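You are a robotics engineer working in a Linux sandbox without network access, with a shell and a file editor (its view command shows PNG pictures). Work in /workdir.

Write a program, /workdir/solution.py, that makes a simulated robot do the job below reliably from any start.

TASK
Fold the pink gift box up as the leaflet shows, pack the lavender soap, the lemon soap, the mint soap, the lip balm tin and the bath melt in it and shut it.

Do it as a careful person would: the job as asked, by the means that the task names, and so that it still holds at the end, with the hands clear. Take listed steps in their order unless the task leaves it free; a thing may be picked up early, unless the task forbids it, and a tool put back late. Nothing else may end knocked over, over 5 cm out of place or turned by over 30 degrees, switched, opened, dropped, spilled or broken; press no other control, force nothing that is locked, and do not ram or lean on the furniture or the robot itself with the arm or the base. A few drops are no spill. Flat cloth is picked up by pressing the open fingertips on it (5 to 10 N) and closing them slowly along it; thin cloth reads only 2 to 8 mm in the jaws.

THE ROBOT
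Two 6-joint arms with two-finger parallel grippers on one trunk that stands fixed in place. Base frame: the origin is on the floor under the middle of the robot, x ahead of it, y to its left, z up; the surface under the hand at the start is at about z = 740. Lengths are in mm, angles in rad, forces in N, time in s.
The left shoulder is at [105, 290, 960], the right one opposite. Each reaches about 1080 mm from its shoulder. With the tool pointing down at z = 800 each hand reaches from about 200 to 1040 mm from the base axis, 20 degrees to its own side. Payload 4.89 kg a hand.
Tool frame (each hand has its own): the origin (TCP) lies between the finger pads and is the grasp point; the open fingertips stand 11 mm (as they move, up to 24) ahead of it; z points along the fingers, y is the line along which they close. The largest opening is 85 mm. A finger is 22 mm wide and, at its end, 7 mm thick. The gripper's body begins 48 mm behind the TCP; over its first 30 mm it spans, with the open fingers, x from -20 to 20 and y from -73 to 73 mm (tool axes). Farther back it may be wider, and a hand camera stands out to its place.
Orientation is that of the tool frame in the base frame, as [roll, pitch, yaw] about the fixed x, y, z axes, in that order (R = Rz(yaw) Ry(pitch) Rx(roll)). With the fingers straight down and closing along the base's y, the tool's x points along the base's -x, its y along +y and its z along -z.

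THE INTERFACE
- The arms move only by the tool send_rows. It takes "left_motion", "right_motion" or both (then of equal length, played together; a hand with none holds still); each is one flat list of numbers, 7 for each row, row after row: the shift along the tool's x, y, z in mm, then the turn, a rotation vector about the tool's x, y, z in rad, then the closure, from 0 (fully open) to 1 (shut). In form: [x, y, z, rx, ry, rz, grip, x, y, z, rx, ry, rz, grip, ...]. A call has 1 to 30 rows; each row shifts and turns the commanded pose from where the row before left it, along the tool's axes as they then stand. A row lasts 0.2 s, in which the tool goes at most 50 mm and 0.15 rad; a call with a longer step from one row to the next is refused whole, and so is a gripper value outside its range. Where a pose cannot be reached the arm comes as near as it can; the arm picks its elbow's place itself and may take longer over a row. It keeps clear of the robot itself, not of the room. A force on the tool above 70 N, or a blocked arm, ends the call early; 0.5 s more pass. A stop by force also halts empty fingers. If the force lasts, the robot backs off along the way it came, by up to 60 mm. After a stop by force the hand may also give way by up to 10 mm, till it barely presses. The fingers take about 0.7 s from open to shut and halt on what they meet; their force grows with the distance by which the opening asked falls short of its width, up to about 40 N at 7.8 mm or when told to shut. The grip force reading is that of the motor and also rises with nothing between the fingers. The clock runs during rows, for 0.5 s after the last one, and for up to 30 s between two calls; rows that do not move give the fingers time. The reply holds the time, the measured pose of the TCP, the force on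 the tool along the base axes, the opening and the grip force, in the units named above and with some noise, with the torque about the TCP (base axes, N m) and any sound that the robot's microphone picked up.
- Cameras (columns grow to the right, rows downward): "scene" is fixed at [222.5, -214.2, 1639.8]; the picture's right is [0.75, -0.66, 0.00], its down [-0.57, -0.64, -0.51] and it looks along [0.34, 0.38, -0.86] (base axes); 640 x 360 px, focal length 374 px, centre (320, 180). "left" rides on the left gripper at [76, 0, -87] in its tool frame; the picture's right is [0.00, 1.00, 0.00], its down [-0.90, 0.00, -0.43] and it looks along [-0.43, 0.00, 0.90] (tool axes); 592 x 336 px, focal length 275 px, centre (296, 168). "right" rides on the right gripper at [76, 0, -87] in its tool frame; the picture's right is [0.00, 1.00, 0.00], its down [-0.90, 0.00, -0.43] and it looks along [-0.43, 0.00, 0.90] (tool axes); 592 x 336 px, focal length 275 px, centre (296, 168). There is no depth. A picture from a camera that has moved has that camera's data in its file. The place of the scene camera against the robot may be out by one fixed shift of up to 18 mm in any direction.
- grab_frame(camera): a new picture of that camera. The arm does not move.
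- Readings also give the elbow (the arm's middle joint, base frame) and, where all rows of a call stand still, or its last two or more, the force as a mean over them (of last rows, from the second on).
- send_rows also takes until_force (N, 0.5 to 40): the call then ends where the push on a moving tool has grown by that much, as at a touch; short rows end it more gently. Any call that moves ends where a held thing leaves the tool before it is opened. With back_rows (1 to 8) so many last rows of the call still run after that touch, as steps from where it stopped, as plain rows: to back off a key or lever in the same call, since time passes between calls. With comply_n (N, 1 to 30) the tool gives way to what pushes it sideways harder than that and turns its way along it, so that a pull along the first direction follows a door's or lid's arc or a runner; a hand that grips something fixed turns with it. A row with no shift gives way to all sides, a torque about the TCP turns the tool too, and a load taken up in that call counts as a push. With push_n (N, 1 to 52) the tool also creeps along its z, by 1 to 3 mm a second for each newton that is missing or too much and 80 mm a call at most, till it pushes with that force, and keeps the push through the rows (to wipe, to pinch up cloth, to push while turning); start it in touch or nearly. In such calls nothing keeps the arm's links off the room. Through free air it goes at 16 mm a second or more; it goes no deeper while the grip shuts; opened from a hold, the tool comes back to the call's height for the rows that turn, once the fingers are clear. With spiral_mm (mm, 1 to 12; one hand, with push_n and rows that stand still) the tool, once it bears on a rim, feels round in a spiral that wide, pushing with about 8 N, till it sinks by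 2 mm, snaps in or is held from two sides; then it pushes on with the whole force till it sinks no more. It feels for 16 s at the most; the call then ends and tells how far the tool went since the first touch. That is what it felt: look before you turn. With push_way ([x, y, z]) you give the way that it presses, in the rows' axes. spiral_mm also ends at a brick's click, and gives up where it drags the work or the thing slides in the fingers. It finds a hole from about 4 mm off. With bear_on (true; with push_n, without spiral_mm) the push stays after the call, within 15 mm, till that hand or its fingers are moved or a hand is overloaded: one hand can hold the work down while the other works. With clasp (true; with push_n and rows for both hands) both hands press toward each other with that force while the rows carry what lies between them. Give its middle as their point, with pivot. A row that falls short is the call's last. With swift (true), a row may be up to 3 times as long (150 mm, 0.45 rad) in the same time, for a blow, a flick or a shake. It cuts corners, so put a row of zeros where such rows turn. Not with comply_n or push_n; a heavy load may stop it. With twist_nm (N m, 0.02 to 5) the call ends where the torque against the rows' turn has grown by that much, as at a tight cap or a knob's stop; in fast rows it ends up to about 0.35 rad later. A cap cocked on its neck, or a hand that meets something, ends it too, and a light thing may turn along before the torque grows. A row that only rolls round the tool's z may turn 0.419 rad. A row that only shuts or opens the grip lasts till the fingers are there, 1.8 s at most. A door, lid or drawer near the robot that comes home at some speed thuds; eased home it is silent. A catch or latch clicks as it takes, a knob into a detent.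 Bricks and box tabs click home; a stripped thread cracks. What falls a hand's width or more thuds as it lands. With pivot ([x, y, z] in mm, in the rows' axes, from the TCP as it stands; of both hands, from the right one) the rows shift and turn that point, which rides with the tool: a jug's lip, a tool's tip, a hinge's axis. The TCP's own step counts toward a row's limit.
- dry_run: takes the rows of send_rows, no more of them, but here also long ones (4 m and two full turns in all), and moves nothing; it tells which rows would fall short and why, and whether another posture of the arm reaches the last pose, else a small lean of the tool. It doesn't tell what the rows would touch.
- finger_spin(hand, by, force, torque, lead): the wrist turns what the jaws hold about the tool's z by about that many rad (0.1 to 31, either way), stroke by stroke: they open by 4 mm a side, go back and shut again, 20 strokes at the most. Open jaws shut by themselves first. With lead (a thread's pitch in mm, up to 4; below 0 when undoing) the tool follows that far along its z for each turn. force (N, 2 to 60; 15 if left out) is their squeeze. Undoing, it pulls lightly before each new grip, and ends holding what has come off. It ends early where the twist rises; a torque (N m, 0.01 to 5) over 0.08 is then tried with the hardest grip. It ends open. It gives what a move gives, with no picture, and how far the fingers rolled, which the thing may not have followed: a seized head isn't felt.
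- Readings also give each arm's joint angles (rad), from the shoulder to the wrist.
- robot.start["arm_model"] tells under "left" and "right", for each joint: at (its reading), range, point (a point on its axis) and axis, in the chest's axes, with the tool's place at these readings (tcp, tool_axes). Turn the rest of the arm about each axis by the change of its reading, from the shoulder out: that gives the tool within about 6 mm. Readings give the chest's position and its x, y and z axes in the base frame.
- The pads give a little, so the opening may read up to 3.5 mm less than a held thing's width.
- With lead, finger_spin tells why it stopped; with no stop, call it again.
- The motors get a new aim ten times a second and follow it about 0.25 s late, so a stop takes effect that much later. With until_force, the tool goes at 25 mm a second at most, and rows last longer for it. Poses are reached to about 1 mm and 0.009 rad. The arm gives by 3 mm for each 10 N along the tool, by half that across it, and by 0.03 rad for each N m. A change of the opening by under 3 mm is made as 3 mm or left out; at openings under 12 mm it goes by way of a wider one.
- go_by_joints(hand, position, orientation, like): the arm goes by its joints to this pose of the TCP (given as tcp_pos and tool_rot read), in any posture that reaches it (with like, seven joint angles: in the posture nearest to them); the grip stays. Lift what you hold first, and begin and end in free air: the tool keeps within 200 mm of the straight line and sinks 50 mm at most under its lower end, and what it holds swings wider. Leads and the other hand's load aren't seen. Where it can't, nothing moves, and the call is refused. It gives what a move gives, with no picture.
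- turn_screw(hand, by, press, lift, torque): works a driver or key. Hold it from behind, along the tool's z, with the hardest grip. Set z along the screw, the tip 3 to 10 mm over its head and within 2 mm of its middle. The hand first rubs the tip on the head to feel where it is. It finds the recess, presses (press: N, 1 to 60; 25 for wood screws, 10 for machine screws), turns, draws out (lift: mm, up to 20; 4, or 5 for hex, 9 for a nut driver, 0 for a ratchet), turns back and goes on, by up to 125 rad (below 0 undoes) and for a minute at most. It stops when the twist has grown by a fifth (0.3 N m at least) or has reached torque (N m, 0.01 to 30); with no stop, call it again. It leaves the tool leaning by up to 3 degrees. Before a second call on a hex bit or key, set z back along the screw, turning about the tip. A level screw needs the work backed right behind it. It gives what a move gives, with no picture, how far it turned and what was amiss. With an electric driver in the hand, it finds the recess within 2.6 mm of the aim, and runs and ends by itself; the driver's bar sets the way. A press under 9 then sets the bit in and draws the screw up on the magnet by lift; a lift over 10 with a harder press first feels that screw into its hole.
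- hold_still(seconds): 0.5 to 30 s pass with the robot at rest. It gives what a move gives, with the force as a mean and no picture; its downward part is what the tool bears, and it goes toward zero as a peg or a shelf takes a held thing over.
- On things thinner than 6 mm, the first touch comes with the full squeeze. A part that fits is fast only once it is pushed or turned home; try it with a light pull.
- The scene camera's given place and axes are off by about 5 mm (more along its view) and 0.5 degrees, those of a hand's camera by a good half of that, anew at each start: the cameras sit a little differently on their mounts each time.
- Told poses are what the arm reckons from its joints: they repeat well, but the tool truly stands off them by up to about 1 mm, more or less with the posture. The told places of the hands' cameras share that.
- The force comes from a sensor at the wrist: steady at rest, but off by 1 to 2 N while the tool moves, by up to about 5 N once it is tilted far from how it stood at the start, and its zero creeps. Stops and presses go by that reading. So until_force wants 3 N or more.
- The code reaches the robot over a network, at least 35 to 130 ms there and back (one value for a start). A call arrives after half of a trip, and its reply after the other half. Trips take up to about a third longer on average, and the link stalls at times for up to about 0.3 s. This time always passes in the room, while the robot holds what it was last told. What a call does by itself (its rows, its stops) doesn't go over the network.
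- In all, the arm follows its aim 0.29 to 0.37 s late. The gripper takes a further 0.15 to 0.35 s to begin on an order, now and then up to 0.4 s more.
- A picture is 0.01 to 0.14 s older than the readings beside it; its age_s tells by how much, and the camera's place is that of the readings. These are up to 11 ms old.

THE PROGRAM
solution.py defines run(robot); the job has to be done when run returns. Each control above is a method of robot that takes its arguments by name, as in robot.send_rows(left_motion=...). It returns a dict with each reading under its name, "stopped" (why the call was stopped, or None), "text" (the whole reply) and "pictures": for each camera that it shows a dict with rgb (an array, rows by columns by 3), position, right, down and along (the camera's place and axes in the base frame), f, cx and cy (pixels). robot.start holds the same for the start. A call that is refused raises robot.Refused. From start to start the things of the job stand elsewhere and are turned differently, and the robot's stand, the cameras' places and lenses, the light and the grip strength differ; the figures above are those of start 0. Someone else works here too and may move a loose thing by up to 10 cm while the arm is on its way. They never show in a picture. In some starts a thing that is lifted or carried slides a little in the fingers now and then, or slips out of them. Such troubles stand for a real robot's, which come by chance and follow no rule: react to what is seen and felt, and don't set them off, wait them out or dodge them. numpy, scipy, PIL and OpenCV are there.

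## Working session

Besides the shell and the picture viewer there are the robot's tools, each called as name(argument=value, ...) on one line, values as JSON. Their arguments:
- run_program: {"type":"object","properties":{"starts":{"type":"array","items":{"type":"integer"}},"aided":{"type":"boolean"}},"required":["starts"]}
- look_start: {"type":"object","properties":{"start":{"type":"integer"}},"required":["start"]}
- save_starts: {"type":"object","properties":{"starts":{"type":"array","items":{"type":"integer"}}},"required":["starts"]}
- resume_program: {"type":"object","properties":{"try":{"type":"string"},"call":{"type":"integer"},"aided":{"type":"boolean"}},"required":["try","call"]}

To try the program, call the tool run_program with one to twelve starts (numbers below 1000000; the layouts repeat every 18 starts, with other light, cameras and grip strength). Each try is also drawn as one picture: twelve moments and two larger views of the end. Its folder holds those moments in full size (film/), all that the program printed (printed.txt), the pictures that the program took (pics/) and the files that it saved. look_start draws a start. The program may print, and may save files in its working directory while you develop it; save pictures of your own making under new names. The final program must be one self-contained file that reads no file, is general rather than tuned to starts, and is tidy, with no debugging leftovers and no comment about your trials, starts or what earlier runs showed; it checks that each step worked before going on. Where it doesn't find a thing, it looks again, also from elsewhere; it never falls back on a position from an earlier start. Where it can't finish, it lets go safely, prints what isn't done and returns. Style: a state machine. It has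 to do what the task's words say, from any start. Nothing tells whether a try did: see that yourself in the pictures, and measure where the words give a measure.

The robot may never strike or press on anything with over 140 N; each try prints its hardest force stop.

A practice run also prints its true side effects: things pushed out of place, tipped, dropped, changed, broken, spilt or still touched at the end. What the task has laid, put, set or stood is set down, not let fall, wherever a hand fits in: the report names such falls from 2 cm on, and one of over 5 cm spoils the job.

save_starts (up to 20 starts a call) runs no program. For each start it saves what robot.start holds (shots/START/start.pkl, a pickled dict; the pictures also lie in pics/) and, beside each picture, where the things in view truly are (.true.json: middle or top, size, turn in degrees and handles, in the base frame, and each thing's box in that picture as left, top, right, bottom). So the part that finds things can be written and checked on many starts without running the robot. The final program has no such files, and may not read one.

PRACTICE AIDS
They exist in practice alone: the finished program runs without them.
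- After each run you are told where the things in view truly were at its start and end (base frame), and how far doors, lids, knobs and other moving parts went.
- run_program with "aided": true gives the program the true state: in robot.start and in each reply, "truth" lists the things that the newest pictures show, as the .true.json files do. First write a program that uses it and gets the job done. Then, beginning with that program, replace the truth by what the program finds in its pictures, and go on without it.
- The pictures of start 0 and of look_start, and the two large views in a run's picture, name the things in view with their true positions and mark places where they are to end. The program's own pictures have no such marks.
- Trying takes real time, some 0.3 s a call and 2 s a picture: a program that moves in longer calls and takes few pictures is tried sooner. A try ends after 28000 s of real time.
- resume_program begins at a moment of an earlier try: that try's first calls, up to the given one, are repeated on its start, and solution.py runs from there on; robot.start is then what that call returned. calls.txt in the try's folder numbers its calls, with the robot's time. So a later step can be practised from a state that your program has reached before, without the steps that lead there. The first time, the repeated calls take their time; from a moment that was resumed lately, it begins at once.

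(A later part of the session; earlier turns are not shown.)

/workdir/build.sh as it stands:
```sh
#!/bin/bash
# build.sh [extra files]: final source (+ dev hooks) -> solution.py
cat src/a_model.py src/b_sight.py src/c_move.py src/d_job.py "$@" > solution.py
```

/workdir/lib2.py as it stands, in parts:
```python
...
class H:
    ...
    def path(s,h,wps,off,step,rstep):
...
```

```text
truly, at the start (base frame, mm): pink gift box middle [439.0, 111.0, 741.0], turned -75.0 degrees; lavender soap middle [430.0, -253.0, 753.0], turned 78.0 degrees; pink gift box inside top [441.0, 111.0, 743.0], turned -75.0 degrees; lemon soap middle [448.0, -173.0, 753.0], turned 78.0 degrees; mint soap middle [367.0, -240.0, 753.0], turned 78.0 degrees; lip balm tin middle [383.0, -158.0, 753.0], turned 78.0 degrees; bath melt middle [313.0, -187.0, 753.0], turned 78.0 degrees; yellow towel middle [574.0, -474.0, 765.0], its own corners [[614.0, -414.0, 747.0], [674.0, -547.0, 757.0], [571.0, -516.0, 813.0], [490.0, -414.0, 747.0]], 30% lying open; small towel tub middle [600.0, -475.0, 762.0], turned -90.0 degrees; pink gift box back wall middle [536.0, 138.0, 741.0], turned to -0.0 degrees (shut 90.0, open 0.0); pink gift box lid middle [629.0, 163.0, 741.0], turned to 0.0 degrees (shut 90.0, open 0.0); pink gift box left back ear middle [505.0, 249.0, 741.0], turned to 0.0 degrees (shut 90.0, open 0.0); pink gift box right back ear middle [567.0, 26.0, 741.0], turned to 0.0 degrees (shut 90.0, open 0.0); pink gift box left lid wing middle [603.0, 265.0, 741.0], turned to 0.0 degrees (shut 90.0, open 0.0); pink gift box right lid wing middle [659.0, 62.0, 741.0], turned to 0.0 degrees (shut 90.0, open 0.0); pink gift box left side middle [409.0, 222.0, 741.0], turned to 0.0 degrees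 (shut 90.0, open 0.0)
truly, at the end (base frame, mm): pink gift box left lid wing middle [395.0, 198.0, 772.0], turned to 97.9 degrees (shut 90.0, open 0.0); pink gift box right lid wing middle [493.0, 60.0, 772.0], turned to 97.5 degrees (shut 90.0, open 0.0); pink gift box left side middle [388.0, 202.0, 766.0], turned to 89.9 degrees (shut 90.0, open 0.0); pink gift box right side middle [494.0, 52.0, 766.0], turned to 89.2 degrees (shut 90.0, open 0.0); pink gift box lid middle [446.0, 131.0, 791.0], turned to 91.8 degrees (shut 90.0, open 0.0); pink gift box wall top middle [380.0, 85.0, 790.0], turned to 87.8 degrees (shut 90.0, open 0.0); pink gift box back wall middle [504.0, 172.0, 766.0], turned to 87.3 degrees (shut 90.0, open 0.0); pink gift box lid flap middle [387.0, 89.0, 772.0], turned to 87.7 degrees (shut 90.0, open 0.0); pink gift box inner wall middle [384.0, 87.0, 766.0], turned to 91.3 degrees (shut 90.0, open 0.0); pink gift box front wall middle [378.0, 83.0, 766.0], turned to 89.4 degrees (shut 90.0, open 0.0); white treat tray middle [376.0, -201.0, 747.0], turned 78.0 degrees; gift box leaflet middle [875.0, 201.0, 873.0], turned -94.0 degrees
truly, parts that move: pink gift box back wall turns from 90 (shut) to 0 (open) degrees: -0 at the start, -0.1 to 90.5 on the way, 87.3 at the end; pink gift box lid turns from 90 (shut) to 0 (open) degrees: 0 at the start, 0 to 91.8 on the way, 91.8 at the end; pink gift box left back ear turns from 90 (shut) to 0 (open) degrees: 0 at the start, -76 to 161.8 on the way, 89.4 at the end; pink gift box right back ear turns from 90 (shut) to 0 (open) degrees: 0 at the start, -74.7 to 160.8 on the way, 89.4 at the end; pink gift box left lid wing turns from 90 (shut) to 0 (open) degrees: 0 at the start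, 0 to 172 on the way, 97.9 at the end; pink gift box right lid wing turns from 90 (shut) to 0 (open) degrees: 0 at the start, 0 to 172 on the way, 97.5 at the end; pink gift box left side turns from 90 (shut) to 0 (open) degrees: 0 at the start, 0 to 160.1 on the way, 89.9 at the end; pink gift box right side turns from 90 (shut) to 0 (open) degrees: 0 at the start, 0 to 159.7 on the way, 89.2 at the end
The box is folded, packed and shut.

start 1010: the program ran to its end; ended at 576 s after 277 calls; force stops 0; side effects: none; picture: runs/042_start1010/film.png
truly, at the start (base frame, mm): pink gift box middle [477.0, 178.0, 741.0], turned -69.0 degrees; lavender soap middle [491.0, -245.0, 753.0], turned 95.0 degrees; pink gift box inside top [479.0, 179.0, 743.0], turned -69.0 degrees; lemon soap middle [484.0, -163.0, 753.0], turned 95.0 degrees; mint soap middle [427.0, -251.0, 753.0], turned 95.0 degrees; lip balm tin middle [418.0, -168.0, 753.0], turned 95.0 degrees; bath melt middle [360.0, -216.0, 753.0], turned 95.0 degrees; pink gift box back wall middle [571.0, 215.0, 741.0], turned to -0.0 degrees (shut 90.0, open 0.0); pink gift box right back ear middle [613.0, 107.0, 741.0], turned to 0.0 degrees (shut 90.0, open 0.0); pink gift box right side middle [519.0, 70.0, 741.0], turned to 0.0 degrees (shut 90.0, open 0.0); yellow towel middle [624.0, -524.0, 765.0], its own corners [[664.0, -464.0, 747.0], [724.0, -597.0, 757.0], [621.0, -566.0, 813.0], [540.0, -464.0, 747.0]], 30% lying open; pink gift box left back ear middle [528.0, 322.0, 741.0], turned to 0.0 degrees (shut 90.0, open 0.0); pink gift box left side middle [435.0, 286.0, 741.0], turned to 0.0 degrees (shut 90.0, open 0.0); pink gift box lid middle [660.0, 249.0,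 741.0], turned to 0.0 degrees (shut 90.0, open 0.0); pink gift box front wall middle [383.0, 141.0, 741.0], turned to -0.0 degrees (shut 90.0, open 0.0); small towel tub middle [650.0, -525.0, 762.0], turned -90.0 degrees
truly, at the end (base frame, mm): pink gift box left lid wing middle [413.0, 252.0, 772.0], turned to 97.9 degrees (shut 90.0, open 0.0); pink gift box right lid wing middle [474.0, 94.0, 772.0], turned to 97.5 degrees (shut 90.0, open 0.0); pink gift box left side middle [407.0, 257.0, 766.0], turned to 90.3 degrees (shut 90.0, open 0.0); pink gift box right side middle [474.0, 86.0, 766.0], turned to 89.1 degrees (shut 90.0, open 0.0); pink gift box lid middle [447.0, 175.0, 790.0], turned to 91.6 degrees (shut 90.0, open 0.0); pink gift box wall top middle [372.0, 145.0, 790.0], turned to 84.4 degrees (shut 90.0, open 0.0); pink gift box back wall middle [513.0, 200.0, 766.0], turned to 87.8 degrees (shut 90.0, open 0.0); pink gift box lid flap middle [379.0, 148.0, 771.0], turned to 88.0 degrees (shut 90.0, open 0.0); pink gift box inner wall middle [375.0, 147.0, 767.0], turned to 94.7 degrees (shut 90.0, open 0.0); pink gift box front wall middle [369.0, 144.0, 766.0], turned to 89.4 degrees (shut 90.0, open 0.0); white treat tray middle [424.0, -211.0, 747.0], turned 95.0 degrees; gift box leaflet middle [914.0, 160.0, 873.0], turned -93.0 degrees
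truly, parts that move: pink gift box back wall turns from 90 (shut) to 0 (open) degrees: -0 at the start, -0.1 to 90.5 on the way, 87.8 at the end; pink gift box right back ear turns from 90 (shut) to 0 (open) degrees: 0 at the start, -73.3 to 162.7 on the way, 89.4 at the end; pink gift box right side turns from 90 (shut) to 0 (open) degrees: 0 at the start, 0 to 159.3 on the way, 89.1 at the end; pink gift box left back ear turns from 90 (shut) to 0 (open) degrees: 0 at the start, -75.9 to 160.6 on the way, 89.5 at the end; pink gift box left side turns from 90 (shut) to 0 (open) degrees: 0 at the start, 0 to 160.1 on the way, 90.3 at the end; pink gift box lid turns from 90 (shut) to 0 (open) degrees: 0 at the start, 0 to 91.6 on the way, 91.6 at the end; pink gift box front wall turns from 90 (shut) to 0 (open) degrees: -0 at the start, -0 to 90.5 on the way, 89.4 at the end; pink gift box left lid wing turns from 90 (shut) to 0 (open) degrees: 0 at the start, 0 to 172 on the way, 97.9 at the end
The box is folded, packed and shut.

start 1011: the program ran to its end; ended at 618 s after 295 calls; force stops 0; side effects: none; picture: runs/042_start1011/film.png
truly, at the start (base frame, mm): pink gift box middle [440.0, 227.0, 741.0], turned -44.0 degrees; lavender soap middle [401.0, -226.0, 753.0], turned -14.0 degrees; pink gift box inside top [441.0, 229.0, 743.0], turned -44.0 degrees; lemon soap middle [481.0, -245.0, 753.0], turned -14.0 degrees; mint soap middle [416.0, -163.0, 753.0], turned -14.0 degrees; lip balm tin middle [497.0, -181.0, 753.0], turned -14.0 degrees; bath melt middle [470.0, -111.0, 753.0], turned -14.0 degrees; pink gift box right side middle [524.0, 148.0, 741.0], turned to 0.0 degrees (shut 90.0, open 0.0); pink gift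 box right back ear middle [593.0, 220.0, 741.0], turned to 0.0 degrees (shut 90.0, open 0.0); pink gift box right front ear middle [453.0, 74.0, 741.0], turned to -0.0 degrees (shut 90.0, open 0.0); pink gift box back wall middle [510.0, 300.0, 741.0], turned to -0.0 degrees (shut 90.0, open 0.0); pink gift box front wall middle [371.0, 155.0, 741.0], turned to -0.0 degrees (shut 90.0, open 0.0); pink gift box wall top middle [352.0, 135.0, 741.0], turned to -0.0 degrees (shut 90.0, open 0.0); pink gift box right lid wing middle [654.0, 299.0, 741.0], turned to 0.0 degrees (shut 90.0, open 0.0); pink gift box inner wall middle [333.0, 115.0, 741.0], turned to 0.0 degrees (shut 90.0, open 0.0); pink gift box lid middle [576.0, 370.0, 741.0], turned to 0.0 degrees (shut 90.0, open 0.0)
truly, at the end (base frame, mm): pink gift box right lid wing middle [513.0, 108.0, 771.0], turned to 97.7 degrees (shut 90.0, open 0.0); pink gift box left lid wing middle [405.0, 237.0, 771.0], turned to 97.6 degrees (shut 90.0, open 0.0); pink gift box right side middle [516.0, 100.0, 766.0], turned to 89.2 degrees (shut 90.0, open 0.0); pink gift box left side middle [397.0, 241.0, 766.0], turned to 89.2 degrees (shut 90.0, open 0.0); pink gift box lid middle [461.0, 174.0, 789.0], turned to 91.9 degrees (shut 90.0, open 0.0); pink gift box wall top middle [400.0, 123.0, 790.0], turned to 89.9 degrees (shut 90.0, open 0.0); pink gift box back wall middle [516.0, 220.0, 766.0], turned to 88.4 degrees (shut 90.0, open 0.0); pink gift box lid flap middle [406.0, 128.0, 769.0], turned to 87.9 degrees (shut 90.0, open 0.0); pink gift box inner wall middle [403.0, 125.0, 766.0], turned to 89.3 degrees (shut 90.0, open 0.0); pink gift box front wall middle [398.0, 121.0, 766.0], turned to 89.4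 degrees (shut 90.0, open 0.0); gift box leaflet middle [880.0, 200.0, 873.0], turned -87.0 degrees; white treat tray middle [455.0, -173.0, 747.0], turned -14.0 degrees
truly, parts that move: pink gift box right side turns from 90 (shut) to 0 (open) degrees: 0 at the start, 0 to 159.5 on the way, 89.2 at the end; pink gift box right back ear turns from 90 (shut) to 0 (open) degrees: 0 at the start, -74 to 160.8 on the way, 89.5 at the end; pink gift box right front ear turns from 90 (shut) to 0 (open) degrees: -0 at the start, -74 to 163.3 on the way, 89.6 at the end; pink gift box back wall turns from 90 (shut) to 0 (open) degrees: -0 at the start, -0.3 to 90.5 on the way, 88.4 at the end; pink gift box front wall turns from 90 (shut) to 0 (open) degrees: -0 at the start, -0 to 90.5 on the way, 89.4 at the end; pink gift box wall top turns from 90 (shut) to 0 (open) degrees: -0 at the start, -0 to 90 on the way, 89.9 at the end; pink gift box right lid wing turns from 90 (shut) to 0 (open) degrees: 0 at the start, 0 to 172 on the way, 97.7 at the end; pink gift box inner wall turns from 90 (shut) to 0 (open) degrees: 0 at the start, 0 to 128.7 on the way, 89.3 at the end
Setback while packing the things: the mint soap is not in the fingers.
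The box is folded, packed and shut.
```

```bash
cd /workdir; cat > chk.py <<'E'
import sys,glob,os,cv2,json,numpy as np
def pics(run): return sorted(glob.glob(run+'/pics/*.png'),key=lambda f:int(os.path.basename(f).split('_')[0]))
ims=[]
for run in sorted(glob.glob(f'runs/{sys.argv[1]}_start*')):
    P=[p for p in pics(run) if 'scene' not in p]
    # last pictures: contents check (right), look (left,right), flap check (right), final look (left,right)
    a,b=cv2.imread(P[-6])[:250,150:450],cv2.imread(P[-1])[50:300,190:410]
    im=np.hstack([a,b]); cv2.putText(im,run.split('start')[1],(3,240),0,.6,(0,255,255),2); ims.append(im)
ims+=[ims[0]*0]*(-len(ims)%3)
cv2.imwrite('v/a.png',np.vstack([np.hstack(ims[i:i+3]) for i in range(0,len(ims),3)]))
E
python3 chk.py 042; ls runs/042_start1004; sed -n 20,50p runs/042_start1004/calls.txt | tr '\n' ';'
```

```text
calls.txt
film
film.png
pics
printed.txt
solution.py
20 41.9 s send_rows;21 46.0 s send_rows;22 46.1 s grab_frame;23 46.3 s grab_frame;24 50.8 s send_rows;25 54.5 s send_rows;26 56.7 s send_rows;27 58.9 s send_rows;28 62.6 s send_rows;29 65.2 s send_rows;30 69.6 s send_rows;31 69.7 s grab_frame;32 69.8 s grab_frame;33 72.4 s send_rows;34 75.6 s send_rows;35 76.6 s send_rows;36 78.7 s send_rows;37 80.3 s send_rows;38 81.2 s send_rows;39 83.4 s send_rows;40 84.5 s send_rows;41 88.3 s send_rows;42 92.6 s send_rows;43 92.7 s grab_frame;44 92.8 s grab_frame;45 94.9 s send_rows;46 98.0 s send_rows;47 99.0 s send_rows;48 100.3 s send_rows;49 101.9 s send_rows;50 102.9 s send_rows;
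```

View /workdir/v/a.png

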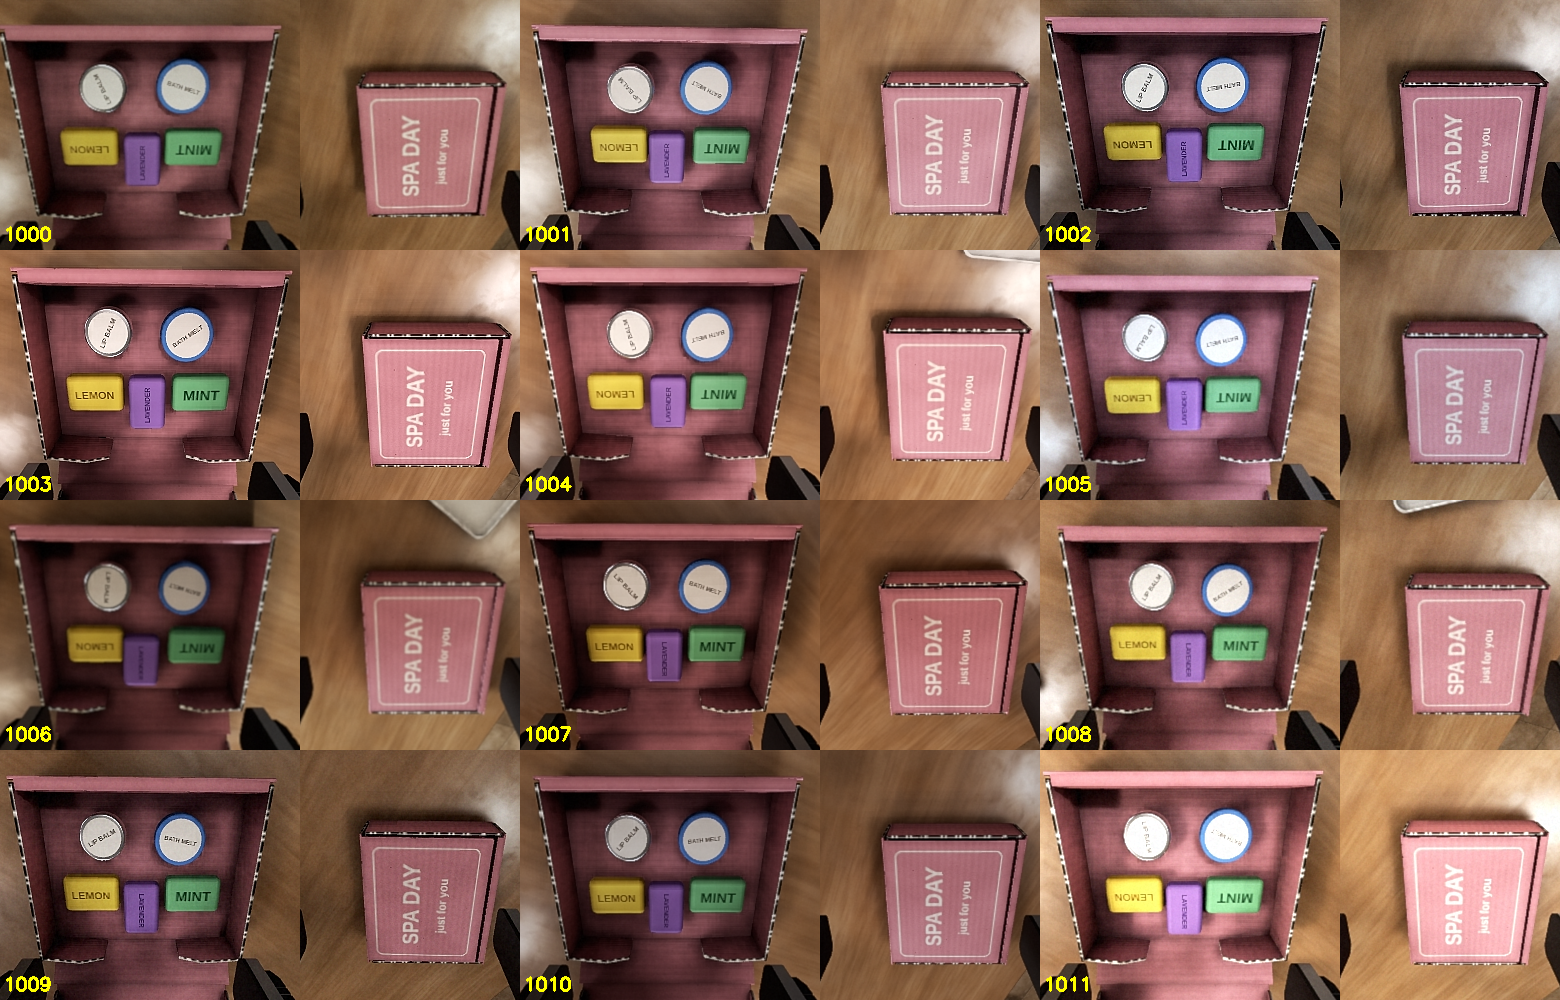

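```bash
cd /workdir; cp solution.py final_042.py; echo "STOP_AT, OVERRIDE, DROPS, FAIL_SHUT = None, False, 0, 0" > cfg.py; ./build.sh dev.py cfg.py; python3 -c "import solution"
```

```text
(no output)
```

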